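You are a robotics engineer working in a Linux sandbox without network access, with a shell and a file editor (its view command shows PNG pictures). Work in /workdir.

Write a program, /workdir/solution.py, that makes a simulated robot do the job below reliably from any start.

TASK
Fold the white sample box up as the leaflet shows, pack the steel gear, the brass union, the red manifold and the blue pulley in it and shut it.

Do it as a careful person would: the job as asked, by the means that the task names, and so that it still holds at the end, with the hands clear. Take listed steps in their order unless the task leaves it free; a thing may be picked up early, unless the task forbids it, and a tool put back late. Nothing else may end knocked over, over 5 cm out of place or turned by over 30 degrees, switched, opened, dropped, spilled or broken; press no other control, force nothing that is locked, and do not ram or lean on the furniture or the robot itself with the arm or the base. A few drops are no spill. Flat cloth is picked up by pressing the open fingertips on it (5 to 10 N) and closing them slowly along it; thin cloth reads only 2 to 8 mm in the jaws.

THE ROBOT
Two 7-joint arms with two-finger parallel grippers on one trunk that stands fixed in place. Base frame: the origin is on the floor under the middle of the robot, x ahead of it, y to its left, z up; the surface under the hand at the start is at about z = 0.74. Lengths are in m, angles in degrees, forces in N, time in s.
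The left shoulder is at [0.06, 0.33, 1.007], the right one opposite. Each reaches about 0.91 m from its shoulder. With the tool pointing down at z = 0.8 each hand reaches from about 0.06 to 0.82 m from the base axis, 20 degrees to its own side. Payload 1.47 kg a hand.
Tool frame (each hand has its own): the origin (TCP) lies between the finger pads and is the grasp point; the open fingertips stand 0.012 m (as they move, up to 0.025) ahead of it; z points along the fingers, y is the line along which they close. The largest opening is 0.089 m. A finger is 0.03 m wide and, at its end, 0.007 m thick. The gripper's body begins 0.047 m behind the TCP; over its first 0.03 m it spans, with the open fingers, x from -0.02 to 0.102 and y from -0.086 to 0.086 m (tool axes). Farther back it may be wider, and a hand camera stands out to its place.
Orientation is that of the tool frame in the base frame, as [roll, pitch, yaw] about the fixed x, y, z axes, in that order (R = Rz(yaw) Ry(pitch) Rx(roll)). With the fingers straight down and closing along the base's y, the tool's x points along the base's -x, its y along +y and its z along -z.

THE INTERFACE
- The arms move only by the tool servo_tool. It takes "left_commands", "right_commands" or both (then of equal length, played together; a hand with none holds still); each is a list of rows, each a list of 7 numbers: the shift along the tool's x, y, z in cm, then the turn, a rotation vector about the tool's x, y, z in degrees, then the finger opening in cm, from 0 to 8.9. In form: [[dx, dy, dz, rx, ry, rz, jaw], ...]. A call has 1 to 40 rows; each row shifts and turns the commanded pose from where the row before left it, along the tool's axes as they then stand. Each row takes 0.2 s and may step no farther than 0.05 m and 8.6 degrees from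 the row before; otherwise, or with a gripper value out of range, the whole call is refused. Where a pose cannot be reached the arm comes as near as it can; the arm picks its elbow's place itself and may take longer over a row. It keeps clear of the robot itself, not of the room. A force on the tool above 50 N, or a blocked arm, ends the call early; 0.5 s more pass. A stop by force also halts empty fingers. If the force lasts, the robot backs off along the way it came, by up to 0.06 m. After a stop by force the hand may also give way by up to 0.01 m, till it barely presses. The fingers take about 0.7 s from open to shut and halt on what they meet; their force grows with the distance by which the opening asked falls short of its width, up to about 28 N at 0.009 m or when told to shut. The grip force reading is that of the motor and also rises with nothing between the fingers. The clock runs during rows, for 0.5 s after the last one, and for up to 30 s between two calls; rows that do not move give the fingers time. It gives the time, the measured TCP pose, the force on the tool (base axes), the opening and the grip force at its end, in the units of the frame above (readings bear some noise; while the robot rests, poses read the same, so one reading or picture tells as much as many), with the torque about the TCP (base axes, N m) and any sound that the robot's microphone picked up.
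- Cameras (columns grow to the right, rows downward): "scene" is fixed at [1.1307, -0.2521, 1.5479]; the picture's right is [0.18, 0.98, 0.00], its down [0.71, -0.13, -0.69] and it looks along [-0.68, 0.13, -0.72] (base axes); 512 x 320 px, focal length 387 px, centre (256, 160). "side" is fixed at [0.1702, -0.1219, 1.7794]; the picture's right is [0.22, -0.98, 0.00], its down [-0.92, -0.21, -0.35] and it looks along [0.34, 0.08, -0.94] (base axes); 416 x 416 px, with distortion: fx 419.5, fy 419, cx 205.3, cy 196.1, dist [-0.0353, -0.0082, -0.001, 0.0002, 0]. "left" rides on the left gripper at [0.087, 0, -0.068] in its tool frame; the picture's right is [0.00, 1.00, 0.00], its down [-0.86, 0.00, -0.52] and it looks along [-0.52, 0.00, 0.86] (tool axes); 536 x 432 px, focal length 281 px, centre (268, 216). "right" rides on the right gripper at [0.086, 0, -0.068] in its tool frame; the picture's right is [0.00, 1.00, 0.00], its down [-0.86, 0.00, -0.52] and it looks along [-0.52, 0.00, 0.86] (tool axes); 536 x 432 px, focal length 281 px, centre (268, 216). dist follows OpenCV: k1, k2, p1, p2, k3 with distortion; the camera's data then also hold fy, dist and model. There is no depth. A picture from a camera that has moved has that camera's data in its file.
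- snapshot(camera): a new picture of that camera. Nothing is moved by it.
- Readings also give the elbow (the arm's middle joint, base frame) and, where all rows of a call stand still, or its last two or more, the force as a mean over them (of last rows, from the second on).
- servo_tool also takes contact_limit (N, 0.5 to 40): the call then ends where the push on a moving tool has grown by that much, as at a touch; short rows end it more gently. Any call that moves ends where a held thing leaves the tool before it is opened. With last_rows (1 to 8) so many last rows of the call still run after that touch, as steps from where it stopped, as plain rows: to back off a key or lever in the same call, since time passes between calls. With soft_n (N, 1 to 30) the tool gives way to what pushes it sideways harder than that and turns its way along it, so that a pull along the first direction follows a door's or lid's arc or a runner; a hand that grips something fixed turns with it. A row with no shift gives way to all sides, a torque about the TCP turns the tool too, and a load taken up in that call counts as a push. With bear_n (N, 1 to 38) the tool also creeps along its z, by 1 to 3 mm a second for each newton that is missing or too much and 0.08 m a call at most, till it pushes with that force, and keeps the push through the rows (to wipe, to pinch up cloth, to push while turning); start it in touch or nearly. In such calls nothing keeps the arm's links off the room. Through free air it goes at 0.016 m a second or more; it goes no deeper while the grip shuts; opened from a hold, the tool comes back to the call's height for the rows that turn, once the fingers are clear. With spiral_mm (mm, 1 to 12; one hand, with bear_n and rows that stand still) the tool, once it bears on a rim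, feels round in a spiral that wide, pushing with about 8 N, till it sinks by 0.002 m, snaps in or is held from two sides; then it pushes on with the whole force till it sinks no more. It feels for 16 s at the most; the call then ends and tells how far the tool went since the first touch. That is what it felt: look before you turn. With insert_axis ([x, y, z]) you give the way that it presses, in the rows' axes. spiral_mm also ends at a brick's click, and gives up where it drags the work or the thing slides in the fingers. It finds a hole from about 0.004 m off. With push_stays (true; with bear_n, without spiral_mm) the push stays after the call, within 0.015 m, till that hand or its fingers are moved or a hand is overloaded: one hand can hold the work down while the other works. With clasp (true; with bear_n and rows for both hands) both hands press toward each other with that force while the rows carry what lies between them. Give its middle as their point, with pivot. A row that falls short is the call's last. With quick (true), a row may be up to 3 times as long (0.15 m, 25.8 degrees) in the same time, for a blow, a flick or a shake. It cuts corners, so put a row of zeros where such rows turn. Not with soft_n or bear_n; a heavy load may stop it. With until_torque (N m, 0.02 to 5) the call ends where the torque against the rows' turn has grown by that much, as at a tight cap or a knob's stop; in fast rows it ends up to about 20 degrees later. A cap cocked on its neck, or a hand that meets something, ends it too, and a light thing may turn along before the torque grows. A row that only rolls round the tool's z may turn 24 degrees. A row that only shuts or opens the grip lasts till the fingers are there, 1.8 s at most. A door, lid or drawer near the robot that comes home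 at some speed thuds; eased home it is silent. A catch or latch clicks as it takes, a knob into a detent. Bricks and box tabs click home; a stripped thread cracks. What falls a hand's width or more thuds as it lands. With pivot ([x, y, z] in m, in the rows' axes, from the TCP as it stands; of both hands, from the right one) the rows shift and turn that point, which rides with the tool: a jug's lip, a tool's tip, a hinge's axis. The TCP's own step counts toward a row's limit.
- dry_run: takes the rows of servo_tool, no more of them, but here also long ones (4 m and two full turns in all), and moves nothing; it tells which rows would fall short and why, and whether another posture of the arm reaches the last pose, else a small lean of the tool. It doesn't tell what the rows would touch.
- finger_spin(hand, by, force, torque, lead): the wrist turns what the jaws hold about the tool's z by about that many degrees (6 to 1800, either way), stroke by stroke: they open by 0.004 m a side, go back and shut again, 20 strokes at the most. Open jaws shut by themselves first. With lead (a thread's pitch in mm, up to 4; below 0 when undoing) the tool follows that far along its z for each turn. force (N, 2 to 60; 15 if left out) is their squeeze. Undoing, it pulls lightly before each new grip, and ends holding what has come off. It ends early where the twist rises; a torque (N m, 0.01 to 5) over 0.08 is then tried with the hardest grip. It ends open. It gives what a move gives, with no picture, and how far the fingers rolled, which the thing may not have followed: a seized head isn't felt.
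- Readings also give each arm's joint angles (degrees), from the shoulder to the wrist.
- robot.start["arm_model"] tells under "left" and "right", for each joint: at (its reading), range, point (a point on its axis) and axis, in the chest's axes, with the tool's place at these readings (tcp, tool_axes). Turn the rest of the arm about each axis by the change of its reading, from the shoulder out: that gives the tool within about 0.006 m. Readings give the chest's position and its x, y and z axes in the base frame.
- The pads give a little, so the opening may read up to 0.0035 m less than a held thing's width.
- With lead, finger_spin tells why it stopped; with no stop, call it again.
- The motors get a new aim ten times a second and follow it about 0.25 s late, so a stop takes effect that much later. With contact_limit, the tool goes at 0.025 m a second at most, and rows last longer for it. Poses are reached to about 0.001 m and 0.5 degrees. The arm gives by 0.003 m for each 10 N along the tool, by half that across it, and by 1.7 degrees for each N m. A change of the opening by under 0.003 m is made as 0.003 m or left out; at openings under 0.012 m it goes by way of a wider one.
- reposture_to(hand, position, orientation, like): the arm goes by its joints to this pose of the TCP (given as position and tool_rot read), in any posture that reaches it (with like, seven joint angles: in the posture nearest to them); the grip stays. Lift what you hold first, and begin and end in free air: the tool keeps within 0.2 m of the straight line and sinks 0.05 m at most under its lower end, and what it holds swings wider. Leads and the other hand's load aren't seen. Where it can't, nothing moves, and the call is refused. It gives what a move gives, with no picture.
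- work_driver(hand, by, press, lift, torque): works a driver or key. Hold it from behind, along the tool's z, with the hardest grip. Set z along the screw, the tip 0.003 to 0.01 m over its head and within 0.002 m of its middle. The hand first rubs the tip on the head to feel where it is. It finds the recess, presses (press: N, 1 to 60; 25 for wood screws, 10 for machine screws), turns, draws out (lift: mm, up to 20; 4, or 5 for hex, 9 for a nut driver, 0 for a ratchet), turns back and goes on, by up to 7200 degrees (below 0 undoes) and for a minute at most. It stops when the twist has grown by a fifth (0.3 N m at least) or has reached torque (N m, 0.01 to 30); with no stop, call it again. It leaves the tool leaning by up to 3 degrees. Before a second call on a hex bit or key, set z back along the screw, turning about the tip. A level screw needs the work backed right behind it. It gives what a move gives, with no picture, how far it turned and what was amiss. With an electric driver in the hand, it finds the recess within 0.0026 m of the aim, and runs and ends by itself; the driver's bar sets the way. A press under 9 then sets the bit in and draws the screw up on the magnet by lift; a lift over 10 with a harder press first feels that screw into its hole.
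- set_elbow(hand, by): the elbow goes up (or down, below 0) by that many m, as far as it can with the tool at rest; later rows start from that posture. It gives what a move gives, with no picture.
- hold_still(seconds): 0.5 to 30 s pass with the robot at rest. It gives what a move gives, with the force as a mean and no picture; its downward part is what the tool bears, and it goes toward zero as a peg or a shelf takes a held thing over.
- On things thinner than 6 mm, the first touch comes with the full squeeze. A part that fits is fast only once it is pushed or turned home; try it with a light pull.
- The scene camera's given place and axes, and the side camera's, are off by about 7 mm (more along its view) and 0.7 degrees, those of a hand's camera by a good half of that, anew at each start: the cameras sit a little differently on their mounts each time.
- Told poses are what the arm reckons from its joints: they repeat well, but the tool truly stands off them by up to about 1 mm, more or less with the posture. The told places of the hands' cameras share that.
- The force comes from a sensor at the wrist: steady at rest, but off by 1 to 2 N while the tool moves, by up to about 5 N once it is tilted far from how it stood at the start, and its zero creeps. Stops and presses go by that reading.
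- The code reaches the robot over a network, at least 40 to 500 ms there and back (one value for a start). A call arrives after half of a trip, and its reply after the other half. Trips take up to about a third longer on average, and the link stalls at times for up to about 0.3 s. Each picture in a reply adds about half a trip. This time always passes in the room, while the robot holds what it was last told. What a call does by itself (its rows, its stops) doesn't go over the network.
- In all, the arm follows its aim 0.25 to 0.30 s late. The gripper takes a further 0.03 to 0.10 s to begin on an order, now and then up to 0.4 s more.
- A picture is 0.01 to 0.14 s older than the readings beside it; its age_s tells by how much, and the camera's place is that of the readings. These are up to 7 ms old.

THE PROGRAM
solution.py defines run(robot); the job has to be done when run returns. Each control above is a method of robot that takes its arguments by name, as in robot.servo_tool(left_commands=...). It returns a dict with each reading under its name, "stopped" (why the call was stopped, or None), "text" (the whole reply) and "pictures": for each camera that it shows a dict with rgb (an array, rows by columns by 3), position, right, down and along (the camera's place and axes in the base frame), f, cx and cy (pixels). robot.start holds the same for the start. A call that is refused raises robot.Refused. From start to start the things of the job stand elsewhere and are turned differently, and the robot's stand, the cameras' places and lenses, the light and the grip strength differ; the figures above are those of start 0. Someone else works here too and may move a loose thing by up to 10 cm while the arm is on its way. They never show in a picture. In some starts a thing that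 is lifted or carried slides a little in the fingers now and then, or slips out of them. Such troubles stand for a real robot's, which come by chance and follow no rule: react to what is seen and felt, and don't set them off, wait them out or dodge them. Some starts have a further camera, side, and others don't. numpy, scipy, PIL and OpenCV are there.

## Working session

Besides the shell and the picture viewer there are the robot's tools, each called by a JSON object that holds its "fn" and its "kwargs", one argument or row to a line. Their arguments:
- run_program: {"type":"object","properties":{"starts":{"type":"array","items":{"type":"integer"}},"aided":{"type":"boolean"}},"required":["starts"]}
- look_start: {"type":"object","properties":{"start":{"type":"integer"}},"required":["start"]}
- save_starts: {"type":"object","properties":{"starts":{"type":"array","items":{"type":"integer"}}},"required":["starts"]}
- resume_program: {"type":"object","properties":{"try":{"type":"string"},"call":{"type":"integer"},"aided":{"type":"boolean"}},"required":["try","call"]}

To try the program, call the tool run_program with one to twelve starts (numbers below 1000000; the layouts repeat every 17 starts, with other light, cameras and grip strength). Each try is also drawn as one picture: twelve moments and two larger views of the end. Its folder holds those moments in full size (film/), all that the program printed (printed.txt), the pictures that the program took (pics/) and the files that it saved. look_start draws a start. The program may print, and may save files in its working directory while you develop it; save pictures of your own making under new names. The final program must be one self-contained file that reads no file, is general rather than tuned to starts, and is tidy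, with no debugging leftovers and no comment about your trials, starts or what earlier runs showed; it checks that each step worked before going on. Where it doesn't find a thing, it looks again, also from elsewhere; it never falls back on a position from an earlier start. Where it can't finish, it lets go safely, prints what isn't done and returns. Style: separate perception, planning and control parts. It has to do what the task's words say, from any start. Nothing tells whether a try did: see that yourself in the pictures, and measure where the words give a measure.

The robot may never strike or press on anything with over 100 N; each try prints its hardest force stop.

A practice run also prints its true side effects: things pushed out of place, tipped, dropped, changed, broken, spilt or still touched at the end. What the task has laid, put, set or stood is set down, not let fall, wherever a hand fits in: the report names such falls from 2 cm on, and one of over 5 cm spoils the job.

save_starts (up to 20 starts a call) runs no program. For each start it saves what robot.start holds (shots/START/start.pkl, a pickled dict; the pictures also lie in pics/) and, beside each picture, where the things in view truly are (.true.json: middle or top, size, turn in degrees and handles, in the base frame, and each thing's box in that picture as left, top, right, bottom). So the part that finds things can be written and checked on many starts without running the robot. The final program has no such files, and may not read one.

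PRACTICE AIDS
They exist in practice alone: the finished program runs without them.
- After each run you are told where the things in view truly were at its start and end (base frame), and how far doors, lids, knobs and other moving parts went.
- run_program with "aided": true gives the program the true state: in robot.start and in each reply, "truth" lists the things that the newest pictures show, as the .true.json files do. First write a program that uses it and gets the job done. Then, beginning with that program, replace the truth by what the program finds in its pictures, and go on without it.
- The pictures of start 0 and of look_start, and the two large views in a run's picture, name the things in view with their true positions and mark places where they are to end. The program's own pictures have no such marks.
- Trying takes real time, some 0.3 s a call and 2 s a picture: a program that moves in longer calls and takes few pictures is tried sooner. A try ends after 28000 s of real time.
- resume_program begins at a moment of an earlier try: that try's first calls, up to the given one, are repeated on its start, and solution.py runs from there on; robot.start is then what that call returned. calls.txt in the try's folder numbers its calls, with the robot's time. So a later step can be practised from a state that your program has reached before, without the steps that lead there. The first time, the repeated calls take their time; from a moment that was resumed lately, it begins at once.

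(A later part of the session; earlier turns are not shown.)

```bash
cd /workdir && cat src/1_perception.py
```

```text
# =============================================================================
# Perception
# =============================================================================

def fill(shape, polygons):
    """A mask of polygons given in pixels."""
    mask = np.zeros(shape, np.uint8)
    for polygon in polygons:
        cv2.fillPoly(mask, [np.round(np.clip(polygon, -4000, 4000) * 16).astype(np.int32)], 1, shift=4)
    return mask


def hull(pixels):
    return cv2.convexHull(pixels.astype(np.float32))[:, 0]


def disc(radius):
    return cv2.getStructuringElement(cv2.MORPH_ELLIPSE, (2 * radius + 1, 2 * radius + 1))


def pick(image, pixels):
    """The image's values at the nearest pixels; zero outside it."""
    u, v = np.round(pixels[..., 0]).astype(int), np.round(pixels[..., 1]).astype(int)
    inside = (u >= 0) & (v >= 0) & (u < image.shape[1]) & (v < image.shape[0])
    return image[v * inside, u * inside] * inside


class Lens:
    """What is learnt about one hand camera: how it sits on its mount, and the table's colour in it."""

    def __init__(self):
        self.mount = np.zeros(6)
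        self.table_colour = None

    def learn_colour(self, rgb):
        """The table is the warmest large area in a picture."""
        colours = cv2.GaussianBlur(rgb, (0, 0), 2).reshape(-1, 3)
        colours = colours[colours.max(axis=1) > 40]
        warmth = np.log(colours[:, 0] / colours[:, 2])
        self.table_colour = np.median(colours[abs(warmth - np.percentile(warmth, 90)) < 0.12], axis=0)


class View:
    """One picture of a hand camera, with colours taken relative to the table's."""

    def __init__(self, picture, lens, jaw):
        self.lens = lens
        self.told_position = np.array(picture['position'], float)
        self.told_axes = np.array([picture[key] for key in ('right', 'down', 'along')], float)
        self.focal = vec(picture['f'], picture.get('fy', picture['f']))
        self.centre = vec(picture['cx'], picture['cy']) - 0.5
        rgb = picture['rgb'].astype(np.float32) + 1
        if picture.get('dist') is not None:
            matrix = vec((self.focal[0], 0, self.centre[0]), (0, self.focal[1], self.centre[1]), (0, 0, 1))
            rgb = np.maximum(cv2.undistort(rgb, matrix, np.array(picture['dist'], float)), 1)
        if lens.table_colour is None:
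            lens.learn_colour(rgb)
        self.shape = rgb.shape[:2]
        red, green, blue = cv2.split(cv2.GaussianBlur(rgb / lens.table_colour, (0, 0), 0.7))
        self.brightness = red
        self.greenish, self.bluish = np.log(green / red), np.log(blue / red)
        # Nil on the table and the floor, however they are lit; high on the card.
        self.whiteness = np.clip(np.minimum(blue - red, 2 * red - 0.9 * blue), 0, None)
        white = (self.whiteness > 0.27 * red) & (red > 0.45)
        brown = (abs(self.greenish) < 0.12) & (abs(self.bluish) < 0.2)
        self.clear = self.beside_fingers(jaw, dark=(red < 0.9) & ~brown)
        self.card = (2 * white.astype(np.int8) - 1) * self.clear
        self.table = brown & self.clear

    def beside_fingers(self, jaw, dark):
        """Where the hand's own fingers do not hide the scene."""
        axes = vec((0, 1, 0), (-0.857, 0, -0.515), (-0.515, 0, 0.857))
        seen = [(corners(*block) - CAMERA_ON_TOOL) @ axes.T for block in finger_blocks(jaw)]
        zone = fill(self.shape, [hull(c[:, :2] / c[:, 2:] * self.focal + self.centre) for c in seen])
        hidden = cv2.morphologyEx(cv2.dilate(zone, disc(25)) & dark, cv2.MORPH_OPEN, disc(3))
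        return cv2.dilate(cv2.morphologyEx(hidden, cv2.MORPH_CLOSE, disc(6)), disc(4)) == 0

    def camera(self):
        """The camera's position and axes, corrected for its mount."""
        mount = self.lens.mount
        return (self.told_position + mount[:3] @ self.told_axes,
                cv2.Rodrigues(np.radians(mount[3:]))[0] @ self.told_axes)

    def project(self, points):
        position, axes = self.camera()
        seen = (points - position) @ axes.T
        return seen[..., :2] / np.maximum(seen[..., 2:], 0.01) * self.focal + self.centre

    def on_level(self, pixels, z):
        """The points at height z that these pixels show."""
        position, axes = self.camera()
        rays = (pixels - self.centre) / self.focal @ axes[:2] + axes[2]
        return position + rays * (z - position[2]) / rays[..., 2:]


# ----- The box ----------------------------------------------------------------

# Points on the box's outline in one view: the panel of each, its place and
# outward normal in the cutting pattern, and that normal in the picture.
Edge = namedtuple('Edge', 'panel flat outward across')


def faces(view, box):
    """For each panel its placement, and the height in the pattern of the face that the view sees."""
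    position = view.camera()[0]
    for name, (R, shift) in box.placements().items():
        yield name, R, shift, CARD * ((position - shift) @ R[:, 2] > CARD / 2)


def silhouette(view, box):
    return fill(view.shape, [view.project(PANELS[name].outline @ R[:, :2].T + face * R[:, 2] + shift)
                             for name, R, shift, face in faces(view, box)])


def outline_in(view, box):
    """The points of the box's edges that stand out against the background."""
    covered, found = silhouette(view, box), []
    for index, (name, R, shift, face) in enumerate(faces(view, box)):
        flat, outward = RIMS[name][0] + Z * face, RIMS[name][1]
        at, ahead, beyond = (view.project((flat + 0.001 * way) @ R.T + shift)
                             for way in (0, np.cross(Z, outward), outward))
        across = (ahead - at)[:, ::-1] * (1, -1)
        across /= np.linalg.norm(across, axis=1, keepdims=True) + 1e-9
        across *= np.sign(np.sum(across * (beyond - at), axis=1, keepdims=True))
        keep = pick(covered, at - 3 * across) > 0
        for distance in (2, 5):
            keep &= (pick(covered, at + distance * across) == 0) & pick(view.clear, at + distance * across)
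        found.append((np.full(keep.sum(), index), flat[keep], outward[keep], across[keep]))
    return Edge(*(np.concatenate(column) for column in zip(*found)))


def in_space(box, edge, flat=None):
    R, shift = (np.array(column)[edge.panel] for column in zip(*box.placements().values()))
    return np.einsum('nij,nj->ni', R, edge.flat if flat is None else flat) + shift


def edge_offsets(view, pixels, across, span):
    """How far outward the card's edge is seen from each pixel; nan where there is none."""
    if not len(pixels):
        return np.zeros(0)
    steps = np.arange(-span - 1.5, span + 1.6, 0.5)
    grid = (pixels[:, None] + steps[:, None] * across[:, None]).astype(np.float32)
    profile = cv2.remap(view.whiteness, grid, None, cv2.INTER_LINEAR, borderMode=cv2.BORDER_REPLICATE)
    drop = profile[:, :-4] - profile[:, 4:]
    drop *= profile[:, 4:] < 0.7 * profile[:, :-4]
    best = np.argmax(drop[:, 1:-1], axis=1) + 1
    before, peak, after = (drop[np.arange(len(best)), best + k] for k in (-1, 0, 1))
    offsets = steps[best + 2] + 0.25 * (after - before) / np.maximum(2 * peak - before - after, 1e-6)
    return np.where((peak > 0.12) & (peak >= np.maximum(before, after)), offsets, np.nan)


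def agreement(views, box):
    """The share of the box's outline that the views show where it is expected."""
    offsets = []
    for view in views:
        edge = outline_in(view, box)
        offsets.extend(edge_offsets(view, view.project(in_space(box, edge)), edge.across, 4))
    return np.mean(np.abs(offsets) < 2.5) if offsets else 0.0


def search_box(views, box, distance, swing, step):
    """The place near this one, on a grid, at which the box's outline fits the views best."""
    shifts = np.arange(-distance, distance + 1e-6, step)
    shifts = np.array([(x, y, 0) for x in shifts for y in shifts])
    probes = []
    for view in views:
        edge = outline_in(view, box)
        for inward in (1, -1):
            points = in_space(box, edge, edge.flat - inward * 0.7 * step * edge.outward)
            probes.append((view, inward, box.frame.local(points)[::3]))
    best = (-np.inf, box)
    for dyaw in np.arange(-swing, swing + 1e-6, 300 * step):
        frame = box.frame.moved(dyaw=dyaw)
        score = sum(inward * pick(view.card, view.project(frame.point(local) + shifts[:, None])).sum(axis=1)
                    for view, inward, local in probes)
        if score.max() > best[0]:
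            best = (score.max(), box.placed(frame.moved(*shifts[score.argmax(), :2])))
    return best[1]


def best_folds(views, box, choices):
    """The box with the choice of angles that fits the views best; ties go to the expected ones."""
    def score(angles):
        trial = box.folded(angles)
        fit = sum(int((silhouette(view, trial) * view.card).sum()) for view in views)
        return fit - 1.5 * sum(abs(angle - box.angles[name]) for name, angle in angles.items())
    return box.folded(max(choices, key=score))


def fit_box(views, box, doubts, lenses=()):
    """Fits the box's place, its folds and the given cameras' mounts to the edges in the views.

    `doubts` tells for each fold to be fitted by how much it may differ from the given angle.
    """
    spread = np.concatenate([(0.05, 0.05, 20.0), list(doubts.values())]
                            + [(0.005,) * 3 + (0.6,) * 3] * len(lenses))

    def apply(values):
        values = values * spread
        for k, lens in enumerate(lenses):
            lens.mount = values[3 + len(doubts) + 6 * k:][:6]
        angles = {name: box.angles[name] + change for name, change in zip(doubts, values[3:])}
        return box.placed(box.frame.moved(*values[:3])).folded(angles)

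    def positions(values, edges):
        trial = apply(values)
        return np.concatenate([np.sum(view.project(in_space(trial, edge)) * edge.across, axis=1)
                               for view, edge in edges])

    values = np.zeros(len(spread))
    for span in (12, 9, 6, 4, 3, 2, 2):
        trial = apply(values)
        edges = [(view, outline_in(view, trial)) for view in views]
        offsets = np.concatenate([edge_offsets(view, view.project(in_space(trial, edge)), edge.across, span)
                                  for view, edge in edges])
        weights = np.nan_to_num(1 / (1 + (offsets / (0.35 * span)) ** 2))
        now = positions(values, edges)
        slopes = np.array([(positions(values + 0.001 * unit, edges) - now) / 0.001
                           for unit in np.eye(len(values))])
        values = values + np.linalg.solve(slopes * weights @ slopes.T + np.eye(len(values)),
                                          slopes @ (weights * np.nan_to_num(offsets)) - values)
    return apply(values)


def track_box(views, box, unsure):
    """The box as the views show it, given where it is expected, or None.

    `unsure` holds a list of possible angles for each fold, or group of folds, just worked on.
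    """
    doubts = {name: 3.0 for name, angle in box.angles.items() if angle}
    loose = dict(doubts, **{name: 8.0 for choices in unsure for name in choices[0]})
    for moved in (False, True):
        found = search_box(views, box, 0.14, 40, 0.01) if moved else box
        found = fit_box(views, found, {})
        for choices in unsure:
            found = best_folds(views, found, choices)
        found = fit_box(views, found, loose)
        if agreement(views, found) > 0.7:
            return found
    return None


# ----- The table and the parts ------------------------------------------------

class Table:
    """The outline of the table top, and the ground that tall things such as the leaflet take up."""

    CELL = 0.004
    CORNER = vec(0.1, -0.8)

    def __init__(self, views, box):
        cells = np.stack(np.meshgrid(np.arange(230), np.arange(400)), axis=-1)
        ground = box.frame.origin[2]
        points = self.in_base(cells, ground)
        bare = np.any([pick(view.table, view.project(points)) for view in views], axis=0)
        white = np.any([pick(view.card, view.project(points)) > 0 for view in views], axis=0)
        bare = cv2.morphologyEx(bare.astype(np.uint8), cv2.MORPH_OPEN, disc(2))
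        _, labels, stats, _ = cv2.connectedComponentsWithStats(bare)
        bare &= (stats[:, cv2.CC_STAT_AREA] * self.CELL ** 2 > 0.004)[labels]
        if not bare.any():
            raise Trouble('the table is not to be seen')
        outline = hull(cells[bare > 0])
        top = fill(bare.shape, [outline])
        blank = fill(bare.shape, [self.in_cells(PANELS[name].outline @ R[:, :2].T + shift)
                                  for name, (R, shift) in box.placements().items()])
        taken = top & cv2.dilate(white.astype(np.uint8), disc(3)) & ~bare & ~cv2.dilate(blank, disc(1))
        taken &= cv2.dilate(cv2.morphologyEx(taken, cv2.MORPH_OPEN, disc(10)), disc(5))
        self.outline = self.in_base(outline, 0)[:, :2].astype(np.float32)
        self.ends = {'right': self.outline[:, 1].min(), 'left': self.outline[:, 1].max()}
        self.edge_distances, self.room_distances = self.signed_distances(top), self.signed_distances(1 - taken)
        self.tall_points = np.vstack([self.in_base(cells[self.cut_at(taken, height)][::2], ground + height)
                                      for height in np.arange(0, 0.3, 0.03)])

    def in_base(self, cells, z):
        return np.concatenate([cells * self.CELL + self.CORNER, np.full((*cells.shape[:-1], 1), z)], axis=-1)

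    def in_cells(self, points):
        return (points[..., :2] - self.CORNER) / self.CELL

    def cut_at(self, taken, height):
        """The rim of the tall things at that height; the leaflet leans away from the robot."""
        cut = taken & np.roll(taken, int(0.35 * height / self.CELL), axis=1)
        return cut > cv2.erode(cut, disc(1))

    def signed_distances(self, mask):
        inside, outside = (cv2.distanceTransform(m, cv2.DIST_L2, 5) for m in (mask, 1 - mask))
        return np.clip((inside - outside + 0.5 - mask) * self.CELL, -1, 1)

    def inside(self, points):
        """How far the points lie inside the table's edge."""
        return pick(self.edge_distances + 1, self.in_cells(points)) - 1

    def room(self, points):
        """How far the points lie from anything tall."""
        return pick(self.room_distances, self.in_cells(points))


Part = namedtuple('Part', 'name frame fit')


def coloured_like(view, name, box):
    """The pixels that have the part's colour."""
    green, blue = view.greenish, view.bluish
    if name == 'red manifold':
        mask = green < -0.3
    elif name == 'blue pulley':
        mask = blue > 0.95
    elif name == 'brass union':
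        mask = (blue - 2 * green < -0.25) & (green > -0.2)
    else:
        mask = (blue > 0.25) & (blue < 0.85) & (green > 0.1) & (green < 0.45) & (view.brightness > 0.5)
        mask &= cv2.dilate(silhouette(view, box), disc(3)) == 0
    return (mask & view.clear).astype(np.uint8)


def find_part(view, name, box, table):
    """The part where this view shows it whole, with how well it fits (0 to 1), or None."""
    kind, ground = KINDS[name], box.frame.origin[2]
    pixels = np.stack(np.indices(view.shape)[::-1], axis=-1)
    points = view.on_level(pixels, ground + kind.pieces[0][:, 2].mean())
    mask = coloured_like(view, name, box) & (table.inside(points) > 0) & (table.room(points) > 0)
    mask = cv2.morphologyEx(cv2.morphologyEx(mask, cv2.MORPH_CLOSE, disc(2)), cv2.MORPH_OPEN, disc(1))
    whole = cv2.erode(view.clear.astype(np.uint8), disc(2), borderValue=0)
    yaws = np.arange(0, 180, 180 if kind.is_round else 5)
    best = None
    for contour in cv2.findContours(mask, cv2.RETR_EXTERNAL, cv2.CHAIN_APPROX_NONE)[0]:
        if cv2.contourArea(contour) < 60 or not pick(whole, contour[:, 0]).all():
            continue
        blob = fill(view.shape, [contour[:, 0]])
        x, y, _ = points[blob > 0].mean(axis=0)
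        shapes = (fill(view.shape, [hull(view.project(Frame(x, y, yaw, ground).point(piece)))
                                    for piece in kind.pieces]) for yaw in yaws)
        fits = np.array([np.count_nonzero(shape & blob) / np.count_nonzero(shape | blob) for shape in shapes])
        if fits.max() > (best.fit if best else 0.45):
            yaw = bearing(np.exp(30 * fits) @ [level(2 * yaw) for yaw in yaws]) / 2
            best = Part(name, Frame(x, y, yaw, ground), fits.max())
    return best
```

```bash
cd /workdir && cat src/2_planning.py
```

```text
# =============================================================================
# Planning
# =============================================================================

class Chain:
    """One arm's joints, to foresee what it can reach and where its elbow will go."""

    def __init__(self, hand, model, chest):
        self.side = OWN_SIDE[hand]
        self.start, self.limits = np.array(model['at']), np.array(model['range'])
        self.points, self.tcp = model['point'] + chest, model['tcp'] + chest
        self.axes = model['axis'] / np.linalg.norm(model['axis'], axis=1, keepdims=True)
        self.R = Rotation.from_matrix(np.transpose(model['tool_axes'])).as_matrix()
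        self.shoulder = self.points[0]

    def forward(self, joints):
        """Each joint's point and axis, and the TCP's position and orientation."""
        R, shift, points, axes = np.eye(3), np.zeros(3), [], []
        for point, axis, change in zip(self.points, self.axes, joints - self.start):
            points.append(R @ point + shift)
            axes.append(R @ axis)
            R = R @ turn(axis, change)
            shift = points[-1] - R @ point
        return np.array(points), np.array(axes), R @ self.tcp + shift, R @ self.R

    def jacobian(self, joints):
        points, axes, p, R = self.forward(joints)
        return np.vstack([np.cross(axes, p - points).T, axes.T]), p, R

    def step(self, joints, pose):
        """The least joint motion toward a pose, which is what the servo makes."""
        jacobian, p, R = self.jacobian(joints)
        error = np.concatenate([pose.p - p, cv2.Rodrigues(pose.R @ R.T)[0][:, 0]])
        return joints + np.degrees(jacobian.T @ np.linalg.solve(jacobian @ jacobian.T + 1e-4 * np.eye(6), error))

    def swivels(self, joints):
        """The postures with the same tool pose, the elbow swung round in steps to either side."""
        pose = Pose(*self.forward(joints)[2:], 0.0)
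        idle = np.linalg.svd(self.jacobian(joints)[0])[2][-1]
        found = [joints]
        for way in (idle, -idle):
            posture, elbow, count = joints, self.elbow(joints), 0
            for _ in range(70):
                onward = np.linalg.svd(self.jacobian(posture)[0])[2][-1]
                way = onward * np.sign(onward @ way)
                posture = self.step(posture + 4 * way, pose)
                if count == 8 or self.slack(posture) < min(3, self.slack(joints)):
                    break
                if np.linalg.norm(self.elbow(posture) - elbow) > 0.025:
                    found.append(posture)
                    elbow, count = self.elbow(posture), count + 1
        return found

    def elbow(self, joints):
        return self.forward(joints)[0][3]

    def outermost(self, joints):
        """How far the elbow and the bulge of the forearm stand out to the arm's own side."""
        points, axes, _, _ = self.forward(joints)
        elbow, wrist = self.side * points[[3, 4], 1]
        return max(max(elbow, (elbow + wrist) / 2) + 0.09 * abs(axes[3, 1]) + 0.05, wrist + 0.09)

    def follow(self, joints, poses):
        """The postures that the servo goes through along these poses."""
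        postures = []
        for pose in poses:
            joints = self.step(joints, pose)
            postures.append(joints)
        return postures

    def slack(self, joints):
        """Degrees left to the nearest joint limit."""
        return min(np.min(joints - self.limits[:, 0]), np.min(self.limits[:, 1] - joints))

    def stretch(self, pose):
        """How much farther the wrist would have to go than it comfortably does."""
        return np.linalg.norm(pose.p - 0.247 * pose.R[:, 2] - self.shoulder) - 0.705

    def posture_for(self, joints, poses, bound):
        """The posture to begin these poses in: elbow high, within `bound` sideways, joints off their limits."""
        allowed = max(bound, self.outermost(joints))

        def cost(start):
            postures = [start] + self.follow(start, poses)
            spans = [self.outermost(posture) for posture in postures]
            beyond = max(max(spans) - allowed, max(spans[-3:]) - bound, 0)
            cramped = max(10 - min(self.slack(posture) for posture in postures), 0)
            return 10 * beyond + 0.01 * cramped - self.elbow(postures[-1])[2] - 0.02 * (start is joints)
        return min(self.swivels(joints), key=cost)

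    def route(self, start, heading, goals):
        """Poses from `start` through the goals, turning the way round that the wrist can."""
        poses = []
        for goal in goals:
            lean = heading_and_lean(start.R)[1]
            goal_heading, goal_lean = heading_and_lean(goal.R)
            goal_heading = nearest(goal_heading, bearing(goal.p - self.shoulder))
            angle = abs(goal_heading - heading) + np.linalg.norm(goal_lean - lean)
            count = int(max(np.linalg.norm(goal.p - start.p) / 0.035, angle / 7.5)) + 1
            for t in np.arange(1, count + 1) / count:
                leaning = lean + t * (goal_lean - lean)
                R = tool(heading + t * (goal_heading - heading), bearing(leaning), np.linalg.norm(leaning))
                poses.append(Pose(start.p + t * (goal.p - start.p), R, goal.jaw))
            start, heading = goal, goal_heading
        return poses

    def heading(self, joints):
        """The tool's heading, counted as far round as the wrist is wound."""
        _, _, p, R = self.forward(joints)
        return nearest(heading_and_lean(R)[0], bearing(p - self.shoulder) + self.side * joints[6])


# ----- Where to fold ----------------------------------------------------------

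# How a panel is creased: which hand folds it with what heading, where along the
# hinge it pries and pushes, and where and how the other hand holds the box down.
Crease = namedtuple('Crease', 'folder heading pry_at push_at holder hold_at hold_stance')
CREASES = {'flap': Crease('left', 0, 0 * X, 0 * X, 'right', vec(0, 0.215, 0), Stance(tool(0, -90, 25))),
           'inner wall': Crease('right', 0, 0 * X, 0 * X, 'left', vec(0, 0.05, 0), Stance(tool(90, 90, 22)))}
for _sign, _which in SIDES.items():
    CREASES[f'{_which} side'] = Crease('right', -90, 0.02 * Y, -0.03 * Y, 'left', vec(-0.03 * _sign, 0.03, 0),
                                       Stance(tool(90, 90 + 20 * _sign, 25)))
    CREASES[f'{_which} wing'] = Crease('left', 90, 0.25 * Y, 0.28 * Y, 'right', vec(-0.03 * _sign, 0.215, 0),
                                       Stance(tool(90 + 90 * _sign, -90 - 20 * _sign, 25)))


def rectangle(half_width, front, back):
    outline = vec((half_width, front), (half_width, back), (-half_width, back), (-half_width, front))
    return along_outline(outline, 0.01)[0]


def in_the_way(part, frame):
    """Whether the part lies where the blank or a fingertip goes when the box is folded there."""
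    x, y, _ = frame.local(part.frame.origin)
    zones = ((0.175, -0.18), (0.1, -0.215), (0.03, -0.245))
    distance = min(np.hypot(max(abs(x) - half_width, 0), max(front - y, y - 0.42, 0)) for half_width, front in zones)
    return distance < np.linalg.norm(KINDS[part.name].size[:2]) / 2


def choose_spot(table, parts, chains, ground):
    """Where to fold: the bottom on the table, room before the leaflet, everything within reach."""
    room, support = rectangle(0.19, -0.19, 0.39), rectangle(0.085, -0.2, 0.37)
    reaches = []
    for name, crease in CREASES.items():
        panel = PANELS[name]
        edge = panel.hinge + panel.outward * (panel.length + 0.01)
        reaches += [(crease.holder, crease.hold_at, crease.hold_stance),
                    (crease.folder, edge + crease.pry_at, pad(crease.heading, panel.outward, 8, 0.05))]

    def cost(frame):
        faults = (max(0.005 - table.room(frame.point(room)).min(), 0)
                  + max(0.012 - table.inside(frame.point(support)).min(), 0)
                  + max(max(chains[hand].stretch(frame.pose(*where)) for hand, *where in reaches), 0))
        x, y, _ = frame.origin
        return (100 * faults + 0.02 * sum(in_the_way(part, frame) for part in parts)
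                + 2 * abs(x - 0.47) + 0.5 * abs(y - 0.03) + 0.003 * abs(frame.yaw))
    return min((Frame(x, y, yaw, ground) for x in np.arange(0.37, 0.56, 0.005)
                for y in np.arange(-0.02, 0.09, 0.02) for yaw in range(-15, 16, 5)), key=cost)


def slide_path(start, goal, count):
    """Frames from one to the other, turning about the middle of the blank."""
    middle = vec(0, 0.085, 0)
    frames = []
    for t in np.arange(count + 1) / count:
        yaw = start.yaw + t * (goal.yaw - start.yaw)
        x, y, z = start.point(middle) + t * (goal.point(middle) - start.point(middle)) - turn(Z, yaw) @ middle
        frames.append(Frame(x, y, yaw, z))
    return frames


def swept(part, box, spot):
    """Whether the blank would push the part on its way to the spot."""
    gaps = [np.linalg.norm(box.placed(frame).rim()[:, :2] - part.frame.origin[:2], axis=1).min()
            for frame in slide_path(box.frame, spot, 12)]
    return min(gaps) < min(KINDS[part.name].size[0] / 2 + 0.008, gaps[0] - 0.004)


# ----- Grasps -----------------------------------------------------------------

# A grasp in the base frame, with the opening to come down with. A plain one can go straight into the box.
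Grasp = namedtuple('Grasp', 'pose opening is_plain')
TIP_HEIGHT = 0.004
CARRY_HEIGHT = 0.085


def obstacles(table, box, parts):
    """Points on everything that the hand must not touch."""
    rim = box.rim()
    points = [table.tall_points, rim[rim[:, 2] > box.frame.origin[2] + 0.006]]
    for part in parts:
        (length, width, height), is_round = KINDS[part.name][:2]
        top = upright(width / 2, 0) if is_round else rectangle(length / 2, -width / 2, width / 2)
        points.append(part.frame.point(top + Z * (height - 0.005)))
    return np.vstack(points)


def clearance(pose, points, table):
    """How far the right hand stays from the points, and from a wall just beyond the table's end."""
    local = (points - pose.p) @ pose.R
    blocks = hand_blocks(pose.jaw)
    to_points = min(np.linalg.norm(np.maximum(np.maximum(low - local, local - high), 0), axis=1).min(initial=1)
                    for low, high in blocks)
    to_wall = min((corners(*block) @ pose.R[1]).min() for block in blocks) + pose.p[1] - table.ends['right'] + 0.01
    return min(to_points, to_wall)


def grasps_for(part, points, table, chain):
    """The ways for the right hand to take the part, the best first."""
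    length, width, height = KINDS[part.name].size
    if KINDS[part.name].is_round:
        ways = [(heading, width) for heading in range(-165, 181, 15)]
    else:
        ways = [(part.frame.yaw + angle, length if angle % 180 else width) for angle in (0, 90, 180, 270)]
    outward = bearing(part.frame.origin - chain.shoulder)
    rated = []
    for heading, jaw in ways:
        for tilt in (0, 15, -15, 30):
            R = tool(heading, heading + 180, tilt)
            tip = part.frame.origin + Z * (TIP_HEIGHT + 0.015 * sin(abs(tilt))) + level(heading) * 0.02 * sin(tilt)
            pose = Pose(tip - R[:, 2] * tip_depth(jaw), R, jaw)
            stretch = chain.stretch(pose._replace(p=pose.p + Z * CARRY_HEIGHT))
            wound = abs(nearest(heading, outward) - outward)
            for margin in (0.026, 0.014):
                opening = min(jaw + margin, WIDEST)
                free = min(clearance(pose._replace(jaw=opening), points, table), 0.008)
                is_plain = jaw == width and abs(tilt) < 20
                cost = (400 * (0.008 - free) + 200 * max(stretch, -0.43 - stretch, 0) + 0.1 * max(wound - 140, 0)
                        + 0.002 * wound + 0.03 * abs(tilt) + 30 * (0.026 - margin) + 0.8 * (not is_plain))
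                rated.append((cost, Grasp(pose, opening, is_plain)))
    return [grasp for _, grasp in sorted(rated, key=lambda item: item[0])]


def choose_parking(part, grasp, others, points, table, chain, spot):
    """A free place within easy reach, out of the way of the folding: the shift that takes the part there."""
    def cost(shift):
        parked = part._replace(frame=part.frame.moved(*shift[:2]))
        place, pose = parked.frame.origin, grasp.pose._replace(p=grasp.pose.p + shift, jaw=grasp.opening)
        apart = min((np.linalg.norm(other.frame.origin - place) for other in others), default=1)
        reach = np.linalg.norm(place[:2] - chain.shoulder[:2])
        return (100 * max(0.01 - clearance(pose, points, table), 0) + 100 * max(chain.stretch(pose), 0)
                + 20 * max(0.1 - apart, 0) + 10 * max(0.07 - table.inside(place), 0)
                + 10 * max(0.12 - table.room(place), 0) + 10 * max(0.34 - reach, reach - 0.62, 0)
                + 10 * max(table.ends['right'] + 0.1 - place[1], 0)
                + 10 * in_the_way(parked, spot.moved(dy=-0.025)) + np.linalg.norm(shift))
    places = [vec(x, y, 0) for x in np.arange(0.3, 0.75, 0.025) for y in np.arange(-0.55, -0.15, 0.025)]
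    return min((place - part.frame.origin * (1, 1, 0) for place in places if table.inside(place) > 0.04), key=cost)


def packing_pose(name, grasp, frame):
    """The pose that stands the grasped part on its place in the box."""
    swing = turn(Z, frame.yaw - heading_and_lean(grasp.pose.R)[0])
    R = swing @ grasp.pose.R
    tilt = np.degrees(np.arcsin(R[2, 0]))
    tip = frame.point((*KINDS[name].place, CARD)) + Z * (TIP_HEIGHT + 0.015 * sin(abs(tilt)))
    return Pose(tip + frame.R[:, 0] * 0.02 * sin(tilt) - R[:, 2] * tip_depth(grasp.pose.jaw), R, grasp.pose.jaw)
```

```bash
cd /workdir && cat src/3_control.py
```

```text
# =============================================================================
# Control
# =============================================================================

class Slipped(Trouble):
    """What the hand carried has left the fingers."""


def raised(pose, height):
    return pose._replace(p=pose.p + Z * height)


class Arms:
    """Moves both hands to poses in the base frame and reads what they feel."""

    GIVE = vec(0.00055, 0.00055, 0.0004)  # metres that a hand gives way per newton

    def __init__(self, robot):
        self.robot, self.state = robot, robot.start
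        chest = np.array(self.state['chest position'])
        self.chains = {hand: Chain(hand, self.state['arm_model'][hand], chest) for hand in HANDS}
        self.aim = {hand: self.pose(hand) for hand in HANDS}
        self.bounds = dict.fromkeys(HANDS, 0.45)
        self.pressing, self.carrying, self.clicks = set(), False, 0

    def pose(self, hand):
        R = Rotation.from_euler('xyz', self.state[f'{hand}_tool_rot'], degrees=True).as_matrix()
        return Pose(np.array(self.state[f'{hand}_position']), R, np.clip(self.state[f'{hand}_width'], 0, WIDEST))

    def tip(self, hand, at=(0, 0, 0)):
        p, R, jaw = self.pose(hand)
        return p + R @ (at + Z * tip_depth(jaw))

    def force(self, hand):
        return np.array(self.state[f'{hand}_ft_force'])

    def joints(self, hand):
        return np.array(self.state[f'{hand}_joint angles'])

    def note(self, reply):
        self.state = reply
        self.clicks += str(reply.get('heard', '')).count('click')

    def take_measured(self, *hands):
        """Counts further moves from where these hands are."""
        for hand in hands:
            self.aim[hand] = self.pose(hand)._replace(jaw=self.aim[hand].jaw)

    def subdivide(self, goals, step):
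        """Equally long lists of poses through the goals, fine enough for one row each."""
        paths = {hand: [self.aim[hand]] for hand in goals}
        for k in range(max(len(poses) for poses in goals.values())):
            legs = {hand: (paths[hand][-1], poses[min(k, len(poses) - 1)]) for hand, poses in goals.items()}
            count = int(max(max(np.linalg.norm(b.p - a.p) / step, np.linalg.norm(turn_between(a.R, b.R)) / 8)
                            for a, b in legs.values())) + 1
            for hand, (a, b) in legs.items():
                swing = turn_between(a.R, b.R)
                paths[hand] += [Pose(a.p + t * (b.p - a.p), a.R @ turn(swing, t), a.jaw + t * (b.jaw - a.jaw))
                                for t in np.arange(1, count + 1) / count]
        return {hand: path[1:] for hand, path in paths.items()}

    def rows(self, hand, poses):
        rows = []
        for pose in poses:
            p, R, _ = self.aim[hand]
            row = [*(100 * (pose.p - p) @ R), *turn_between(R, pose.R), 100 * np.clip(pose.jaw, 0, WIDEST)]
            rows.append([round(float(value), 5) for value in row])
            self.aim[hand] = pose
        return rows

    def move(self, goals, step=0.04, rest=0, resumes=3, **options):
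        """Takes each hand through its list of poses. Tells whether a contact limit ended the move."""
        paths = {hand: path + path[-1:] * rest for hand, path in self.subdivide(goals, step).items()}
        for first in range(0, len(next(iter(paths.values()))), 40):
            commands = {f'{hand}_commands': self.rows(hand, path[first:first + 40]) for hand, path in paths.items()}
            self.note(self.robot.servo_tool(**commands, **options))
            stop = self.state['stopped']
            if not stop:
                continue
            self.take_measured(*paths)
            if 'held thing' in stop and self.carrying:
                raise Slipped('the part slipped out of the fingers')
            if 'held thing' in stop and resumes:
                row = re.search(r'row (\d+)', stop)
                done = first + (int(row.group(1)) - 1 if row else 0)
                remaining = {hand: path[min(done, len(path) - 1):] for hand, path in paths.items()}
                return self.move(remaining, step * 1.01, 0, resumes - 1, **options)
            if 'contact_limit' in options and 'changed' in stop:
                return True
            raise Trouble(stop)
        return False

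    def shift(self, hand, by, **options):
        return self.move({hand: [self.aim[hand]._replace(p=self.aim[hand].p + by)]}, **options)

    def grip(self, hand, jaw):
        self.move({hand: [self.aim[hand]._replace(jaw=jaw)]})

    def wait(self, seconds):
        self.note(self.robot.hold_still(seconds=seconds))

    def travel(self, goals, sink=0.0, rest=0):
        """Moves through free air, first swinging an elbow aside if the way, or sinking after it, calls for that."""
        routes = {}
        for hand, poses in goals.items():
            chain, joints = self.chains[hand], self.joints(hand)
            route = routes[hand] = chain.route(self.aim[hand], chain.heading(joints), poses)
            ahead = route[1::2] + [raised(route[-1], -sink * t) for t in (0, 0.5, 1)]
            posture = chain.posture_for(joints, ahead, self.bounds[hand])
            if posture is not joints and not self.carrying:
                self.reposture(hand, posture)
        self.move(routes, rest=rest)
        for hand in goals:
            if np.linalg.norm(self.pose(hand).p - self.aim[hand].p) > 0.015:
                self.wait(1)
                missed = np.linalg.norm(self.pose(hand).p - self.aim[hand].p)
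                self.take_measured(hand)
                if missed > 0.015:
                    raise Trouble(f'the {hand} hand does not get to its place')

    def reposture(self, hand, joints):
        p, R, _ = self.aim[hand]
        try:
            self.note(self.robot.reposture_to(
                hand=hand, position=p.tolist(), like=joints.tolist(),
                orientation=Rotation.from_matrix(R).as_euler('xyz', degrees=True).tolist()))
        except self.robot.Refused:
            return
        if self.state['stopped']:
            self.take_measured(hand)
            raise Trouble(self.state['stopped'])

    def touch(self, hand, depth, limit=3):
        """Lowers the hand till it meets something. Tells whether it did."""
        return self.shift(hand, -Z * depth, contact_limit=limit)

    def bear(self, forces, rounds=2):
        """Sets the force that each of these hands feels, by way of its give."""
        for _ in range(rounds):
            shifts = {hand: np.clip((self.force(hand) - force) * self.GIVE, -0.008, 0.008)
                      for hand, force in forces.items()}
            self.move({hand: [self.aim[hand]._replace(p=self.aim[hand].p + by)] for hand, by in shifts.items()}, rest=1)

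    def hold_down(self, hand, depth, force, brace=0 * Z):
        """Presses on what lies under the hand, braced sideways, and keeps pressing."""
        if not self.touch(hand, depth):
            raise Trouble(f'the {hand} hand finds nothing to hold down')
        self.pressing.add(hand)
        self.bear({hand: Z * force})
        self.bear({hand: Z * force - brace})
        down = (-Z @ self.aim[hand].R).tolist()
        self.shift(hand, 0 * Z, rest=6, bear_n=force, insert_axis=down, push_stays=True)

    def let_go(self, hand, height):
        """Takes a pressing hand off without dragging what is under it."""
        self.pressing.discard(hand)
        self.bear({hand: Z * self.force(hand)[2]}, rounds=1)
        here = self.pose(hand)._replace(R=self.aim[hand].R, jaw=self.aim[hand].jaw)
        self.move({hand: [raised(here, 0.002), raised(here, height)]}, rest=2)
        self.take_measured(hand)

    def withdraw(self, ceiling):
        """Lifts both hands straight up to that height, the pressing one last."""
        for hand in sorted(HANDS, key=lambda hand: hand in self.pressing):
            height = ceiling - self.tip(hand)[2]
            if hand in self.pressing:
                self.let_go(hand, max(height, 0.02))
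            elif height > 0:
                self.shift(hand, Z * height, rest=2)
                self.take_measured(hand)


def up_from(outward, angle):
    """Along a panel that is folded up by the angle, and across it toward its inner face."""
    return outward * cos(angle) + Z * sin(angle), Z * cos(angle) - outward * sin(angle)


class Folder:
    """The two-handed moves that fold the box. Points and stances are given in the box's frame."""

    HOVER = 0.1

    def __init__(self, arms, box, table):
        self.arms, self.box, self.frame, self.table = arms, box, box.frame, table

    def poses(self, points, stance):
        return [self.frame.pose(point, stance) for point in points]

    def go(self, hand, points, stance, **options):
        return self.arms.move({hand: self.poses(points, stance)}, **options)

    def tip(self, hand, stance):
        return self.frame.local(self.arms.tip(hand, stance.at))

    def force(self, hand):
        return self.arms.force(hand) @ self.frame.R

    def shift(self, hand, by, **options):
        return self.arms.shift(hand, self.frame.R @ by, **options)

    def hover(self, **places):
        """Brings hands over their places, each by way of its own end of the box."""
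        def way(hand, point, stance, aside):
            over = vec(point[0], point[1], self.HOVER + 0.02)
            return self.poses([over + Y * aside * OWN_SIDE[hand], over - Z * 0.02], stance)
        ways = {hand: way(hand, *place, 0.11) for hand, place in places.items()}
        self.arms.travel({hand: poses[:1] for hand, poses in ways.items()})
        self.arms.travel({hand: poses[1:] for hand, poses in ways.items()}, sink=self.HOVER, rest=1)

    def part_hands(self):
        """Takes hands that are over the box apart, each toward its own end."""
        self.arms.move({hand: [aim._replace(p=aim.p + self.frame.R @ Y * 0.11 * OWN_SIDE[hand] + Z * 0.02)]
                        for hand, aim in self.arms.aim.items()})

    def hold(self, hand, point, stance, force, brace=0 * Z):
        self.go(hand, [point + Z * 0.016], stance)
        self.arms.hold_down(hand, 0.024, force, self.frame.R @ brace)

    # ----- The flat blank -----

    DRAG = {'right': (vec(0, -0.03, 0), Stance(tool(-90), WIDEST)),
            'left': (vec(0, 0.24, 0), Stance(tool(90), WIDEST))}

    def drag(self, goal):
        """Slides the blank to the goal under both hands."""
        arms = self.arms
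        arms.move({hand: self.poses([point + Z * 0.014], stance) for hand, (point, stance) in self.DRAG.items()})
        for hand in HANDS:
            if not arms.touch(hand, 0.022):
                raise Trouble('the blank is not felt under the fingers')
        arms.bear(dict.fromkeys(HANDS, 9 * Z))
        paths = {}
        for hand, (p, R, jaw) in arms.aim.items():
            paths[hand] = [Pose(frame.point(self.frame.local(p)), frame.R @ self.frame.R.T @ R, jaw)
                           for frame in slide_path(self.frame, goal, 6)[1:]]
        arms.move(paths, step=0.005, rest=1)
        arms.bear(dict.fromkeys(HANDS, 9 * Z), rounds=1)
        arms.move({hand: [raised(aim, 0.08)] for hand, aim in arms.aim.items()})

    # ----- Creasing one panel -----

    def pry(self, name, hinge, length, push, depth):
        """Lifts a flat panel by pressing a pad on its cut edge and swinging that edge up."""
        crease, outward = CREASES[name], PANELS[name].outward
        hand, stance = crease.folder, pad(crease.heading, outward, 8, 0.05)
        hinge = hinge + crease.pry_at
        outside = (hinge + outward * (length + 0.009)) * (1, 1, 0)
        self.go(hand, [outside + Z * 0.008], stance)
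        if self.arms.touch(hand, 0.011, limit=2):
            hinge[2] = self.tip(hand, stance)[2]
        else:
            overhang = -self.table.inside(self.frame.point(hinge + outward * length))
            hinge[2] = -0.002 if overhang > 0.008 else 0.001 - depth
            self.go(hand, [outside + Z * hinge[2]], stance)
        self.go(hand, [hinge + outward * (length - 0.004)], stance, step=0.004, rest=1)
        for _ in range(4):
            force = self.force(hand)
            missing = push - force @ outward
            if abs(missing) < 1.5:
                break
            self.shift(hand, Z * np.clip(force[2] + 0.5, -2, 5) * 0.0004
                       - outward * np.clip(missing * 0.0008, -0.003, 0.007), step=0.004, rest=1)
        edge = self.tip(hand, stance)
        hinge = vec(*(edge - outward * length)[:2], hinge[2])
        p, R, jaw = self.arms.aim[hand]
        aimed = self.frame.local(p + R @ (stance.at + Z * tip_depth(jaw))) - hinge
        radius, aside = aimed @ outward, aimed - outward * (aimed @ outward)
        lifted = 0
        for angle in (8, 18, 32, 46, 58):
            self.go(hand, [hinge + aside + radius * up_from(outward, angle)[0]], stance, step=0.004, rest=1)
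            arm = self.tip(hand, stance) - hinge
            arm = outward * (arm @ outward) + Z * arm[2]
            load = self.force(hand) @ arm / np.linalg.norm(arm)
            if load < 3:
                break
            radius -= np.clip((push - load) * 0.0007, -0.003, 0.008)
            lifted = angle
        edge = self.tip(hand, stance)
        self.go(hand, [edge + Z * 0.012, vec(*(edge + 0.01 * outward)[:2], 0.065)], stance)
        if lifted < 32:
            raise Trouble(f'the pad slid off the edge of the {name}')

    def overfold(self, name, start, top, seconds):
        """Pushes a panel that stands at `start` over to `top` and keeps it there, so that its crease sets."""
        crease, panel = CREASES[name], PANELS[name]
        hand, outward, hinge = crease.folder, panel.outward, panel.hinge + crease.push_at
        wide = pad(crease.heading, outward, 12, 0.05)
        narrow = pad(crease.heading, outward, 12, 0.025) if top > 125 else wide

        def pushing(angle):
            along, inward = up_from(outward, angle)
            if angle < 80:
                tip = hinge + panel.length * along + 0.01 * wide.R[:, 2] - 0.003 * outward
            else:
                tip = hinge + (panel.length - (0.007 if angle > 125 else 0.011)) * along
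            return self.frame.pose(tip - CARD / 2 * inward, wide if angle < 80 else narrow)

        first = max(start - 10, 15)
        behind = pushing(first)
        behind = behind._replace(p=behind.p + self.frame.R @ outward * 0.014 - Z * 0.001)
        self.arms.move({hand: [raised(behind, 0.065 - panel.length * sin(first) + 0.01), behind]})
        angles = [*np.arange(first, top - 4, 11), top + 5 * (top > 125)]
        self.arms.move({hand: [pushing(angle) for angle in angles]}, step=0.01, rest=2)
        for _ in range(6):
            arm = self.tip(hand, narrow) - hinge
            angle = np.degrees(np.arctan2(arm[2], arm @ outward) + CARD / 2 / panel.length)
            if angle > top - 1 or np.linalg.norm(self.force(hand)) > 32:
                break
            self.shift(hand, 0.002 * up_from(outward, angle)[1], rest=3)
        if seconds:
            self.arms.wait(seconds)
        back = [pushing(angle) for angle in np.arange(top - 8, 0.55 * top - 10, -14)]
        self.arms.move({hand: back + [raised(back[-1], 0.06)]})

    def crease(self, name, top, seconds, depth):
        """Holds the box down and folds one panel: pried up first if it lies flat."""
        crease, panel, start = CREASES[name], PANELS[name], self.box.angles[name]
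        self.hold(crease.holder, crease.hold_at, crease.hold_stance, 34, 7 * panel.outward)
        if start < 15:
            self.pry(name, panel.hinge, panel.length, 17, depth)
        self.overfold(name, start, top, seconds)
        self.arms.let_go(crease.holder, self.HOVER)
        self.part_hands()

    def crease_places(self, name):
        crease, panel = CREASES[name], PANELS[name]
        edge = panel.hinge + crease.pry_at + panel.outward * (panel.length + 0.009)
        return {crease.holder: (crease.hold_at, crease.hold_stance),
                crease.folder: (edge, pad(crease.heading, panel.outward, 8, 0.05))}

    # ----- The ears -----

    @staticmethod
    def behind_ear(sx, sy, angle, gap=0.0):
        """Where shut fingers touch an ear that is turned in by the angle."""
        along, outer = vec(-sx * sin(angle), sy * cos(angle), 0), vec(sx * cos(angle), sy * sin(angle), 0)
        finger = abs(outer[0]) * (0.0125 if angle < 90 else 0.011) + abs(outer[1]) * 0.015
        radius = 0.038 if 40 <= angle <= 130 else 0.044
        return vec(sx * 0.092, sy * 0.0932, 0.016) + radius * along + (CARD / 2 + finger + gap) * outer

    def ear_places(self, sx, sy):
        sweeper, holder = ('left', 'right') if sy > 0 else ('right', 'left')
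        return {holder: (vec(0, -0.04 * sy, 0), Stance(tool(-90 * sy, -90 * sy, 22))),
                sweeper: (self.behind_ear(sx, sy, -45, 0.012), Stance(tool(90 * sy)))}

    def sweep_ears(self, sides, sy, top):
        """Sweeps the ears at one end far into the box, so that they spring back to square."""
        (holder, held), (sweeper, (_, stance)) = self.ear_places(sides[0], sy).items()
        self.hold(holder, *held, 15)
        for sx in sides:
            start = self.behind_ear(sx, sy, -45, 0.012)
            self.arms.travel({sweeper: self.poses([start + Z * 0.08], stance)}, sink=0.08)
            self.go(sweeper, [start], stance)
            self.go(sweeper, [self.behind_ear(sx, sy, a) for a in (*range(-45, top, 15), top)], stance,
                    step=0.01, rest=1)
            self.go(sweeper, [self.behind_ear(sx, sy, a) for a in range(top, top - 86, -17)], stance, step=0.01)
            self.shift(sweeper, Z * 0.08)
        self.arms.let_go(holder, self.HOVER)
        self.part_hands()

    # ----- The front wall -----

    @staticmethod
    def on_inner_wall(wall, roll, radius):
        """A point on the inner wall's outer face, the front wall at `wall` and the two bent by `roll`."""
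        along, inward = up_from(-Y, wall + roll)
        return PANELS['front wall'].hinge + 0.0545 * up_from(-Y, wall)[0] + radius * along - CARD / 2 * inward

    def lift_front(self, depth):
        """Raises the flat front wall and inner wall to about half way."""
        self.pry('inner wall', vec(0, -0.151, 0), 0.052, 14, depth)
        self.go('right', [vec(0, -0.213, 0.06), vec(0, -0.213, 0.0035)], pad(0, -Y, 20, 0.05))
        poses = []
        for wall in (0, 8, 18, 30, 45, 60, 72):
            stance = pad(0, -Y, 20 - max(wall - 40, 0) / 2, 0.05)
            poses.append(self.frame.pose(self.on_inner_wall(wall, 26, 0.052) + 0.014 * stance.R[:, 2], stance))
        self.arms.move({'right': poses}, step=0.006, rest=1)
        edge = self.on_inner_wall(45, 20, 0.052)
        self.go('right', [edge + 0.012 * stance.R[:, 2], edge + vec(0, -0.005, 0.025)], stance)

    def roll_front(self, wall, roll):
        """Pushes the front wall upright and its inner wall over till that lies level."""
        stance = Stance(tool(0), 0.0, (0, -0.006, 0))
        if roll < 50:
            self.go('right', [vec(0, -0.199, 0.11), vec(0, -0.199, 0.045)], stance)
            self.go('right', [self.on_inner_wall(a, 30, 0.052) + vec(0, -0.007, -0.021) for a in (40, 55)], stance,
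                    step=0.01)
            path = [(75, 35), (90, 35), (92, 45), (92, 60), (92, 75), (92, 90)]
        else:
            start = self.on_inner_wall(wall, roll, 0.032) - 0.012 * up_from(-Y, wall + roll)[1]
            self.go('right', [vec(0, start[1], 0.11), start], stance)
            path = np.linspace((wall, roll), (92, 90), 6)
        self.go('right', [self.on_inner_wall(*angles, 0.032) for angles in path], stance, step=0.006, rest=1)

    def tuck_front(self):
        """Takes the front wall between the jaws and folds the inner wall down against it."""
        def astride(angle, radius, behind):
            tip = vec(0, -0.0898, 0.0526) + radius * up_from(Y, -angle)[0] + CARD / 2 * up_from(Y, -angle)[1]
            jaw = tip[1] - behind
            return self.frame.pose(tip, Stance(tool(0), jaw, (0, -jaw / 2, 0)))

        self.arms.move({'right': [astride(-12, 0.032, -0.108)]}, step=0.003, rest=2)
        for angle, radius in ((5, 0.036), (20, 0.036), (35, 0.04), (45, 0.045), (57, 0.045), (68, 0.045)):
            self.arms.move({'right': [astride(angle, radius, -0.103 if angle < 10 else -0.0985)]}, step=0.004, rest=1)
        height = self.tip('right', Stance(tool(0)))[2]
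        for jaw in (0.022, 0.017, 0.013, 0.009, 0.0):
            height += np.clip(self.force('right')[2] + 1, -2, 6) * 0.0004
            self.go('right', [vec(0, -0.098 + max(jaw, 0.009) / 2, height)], Stance(tool(0), jaw), step=0.002, rest=2)
        self.go('right', [vec(0, -0.0932, height)], Stance(tool(0), 0.04), rest=2)
        self.shift('right', Z * 0.08)

    def press_tabs(self, x):
        """Presses on the top of the front wall, which sends the tabs into their slots."""
        self.go('right', [vec(x, -0.088, 0.09), vec(x, -0.088, 0.062)], Stance(tool(0)))
        if self.arms.touch('right', 0.015):
            for force in (8, 16, 24, 30):
                self.arms.bear({'right': force * Z}, rounds=1)
        self.arms.let_go('right', 0.05)

    def lock_front(self, depth):
        crease, angles = CREASES['inner wall'], self.box.angles
        wall, roll = angles['front wall'], angles['wall top'] + angles['inner wall']
        self.hold(crease.holder, crease.hold_at, crease.hold_stance, 34, -5 * Y)
        if wall + roll < 15:
            self.lift_front(depth)
        if roll < 150:
            self.roll_front(wall, roll)
            self.tuck_front()
        clicks = self.arms.clicks
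        for x in (0, 0.05, -0.05):
            self.press_tabs(x)
            if self.arms.clicks >= clicks + 2:
                break
        self.arms.let_go(crease.holder, self.HOVER)
        self.part_hands()

    # ----- The lid -----

    ON_FRONT_WALL = (vec(0, -0.093, 0.048), Stance(tool(-90, -90, 15)))
    LID_PUSHER = Stance(tool(90, 90, 25), 0.0, (-0.015, 0, 0))

    @staticmethod
    def on_lid(wall, lid, radius):
        """A point in the lid's plane, the back wall at `wall` and the lid bent on by `lid`."""
        back = PANELS['back wall']
        return back.hinge + back.length * up_from(Y, wall)[0] + radius * up_from(Y, wall + lid)[0]

    def on_flap(self, wall, lid, flap, jaw, radius=0.021):
        """The point and stance of jaws round the flap."""
        tip = self.on_lid(wall, lid, 0.185) + radius * up_from(Y, wall + lid + flap)[0]
        return tip, Stance(tool(0, -90, wall + lid + flap - 90), jaw)

    def lift_lid(self, top):
        """Lifts the lid by its flap and lets it back, so that the back wall stays a little up."""
        wall, lid = self.box.angles['back wall'], self.box.angles['lid']
        flap = self.box.angles['flap'] + 6

        def way(walls, jaw, radius=0.021):
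            return [self.frame.pose(*self.on_flap(angle, lid, flap, jaw, radius)) for angle in walls]

        self.hold('right', *self.ON_FRONT_WALL, 15)
        self.arms.move({'left': way([wall], 0.03, 0.08) + way([wall], 0.03)})
        self.arms.move({'left': way([wall], 0.0)}, rest=3)
        if self.arms.pose('left').jaw > CARD / 3:
            self.arms.move({'left': way(np.linspace(wall, top, 8), 0.0)}, step=0.012, rest=1)
            wall = 0.38 * top
            self.arms.move({'left': way(np.linspace(top, wall, 5), 0.0)}, step=0.012, rest=1)
        self.arms.move({'left': way([wall], 0.04) + way([wall], 0.04, 0.09)})
        self.arms.let_go('right', 0.05)

    def push_lid(self, path, step=0.015):
        """Pushes the lid from outside through these (back wall, lid, radius) settings."""
        points = []
        for wall, lid, radius in path:
            point = self.on_lid(wall, lid, radius) - CARD / 2 * up_from(Y, wall + lid)[1]
            points.append(point + 0.025 * self.LID_PUSHER.R[:, 2] * (wall + lid < 60))
        self.go('left', points, self.LID_PUSHER, step=step, rest=1)

    def swing_lid_up(self):
        """Raises the back wall from under the lid, the right hand holding the box."""
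        self.hold('right', *self.ON_FRONT_WALL, 15)
        self.go('left', [vec(0, 0.39, 0.12), vec(0, 0.365, 0.02)], self.LID_PUSHER)
        self.push_lid([(10, 0, 0.183), (15, 4, 0.183), (20, 8, 0.183), (28, 12, 0.183), (36, 14, 0.183),
                       (44, 15, 0.18), (54, 15, 0.16), (64, 15, 0.15), (74, 15, 0.14), (84, 15, 0.135),
                       (90, 20, 0.13), (90, 32, 0.13)])
        self.arms.let_go('right', 0.02)

    def shut_lid(self):
        """Brings the lid down, steers its flap behind the front wall and presses it home."""
        tucker = Stance(tool(-90, -90, 15), 0.0, (-0.015, 0, 0))
        self.go('right', [vec(0, -0.14, 0.087)], tucker)
        self.push_lid([(90, lid, 0.13) for lid in (40, 48, 56, 62, 66)], step=0.01)
        points = []
        for flap in range(50, 101, 10):
            along, inward = up_from(Y, 158 + flap)
            points.append(self.on_lid(90, 68, 0.183) + 0.044 * along - CARD / 2 * inward + 0.012 * tucker.R[:, 2])
        self.go('right', points + [vec(0, -0.0835, 0.066)], tucker, step=0.005, rest=1)
        self.push_lid([(90, lid, 0.13) for lid in (70, 73, 76, 79)], step=0.004)
        self.go('right', [vec(0, -0.14, 0.08)], tucker)
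        for lid in (82, 84, 86, 87, 88, 89, 90, 91):
            self.push_lid([(90, lid, 0.13)], step=0.004)
            if self.force('left')[2] > 10:
                break
        self.shift('left', Z * 0.015, rest=1)
        self.shift('left', vec(0, 0.05, 0.1))
```

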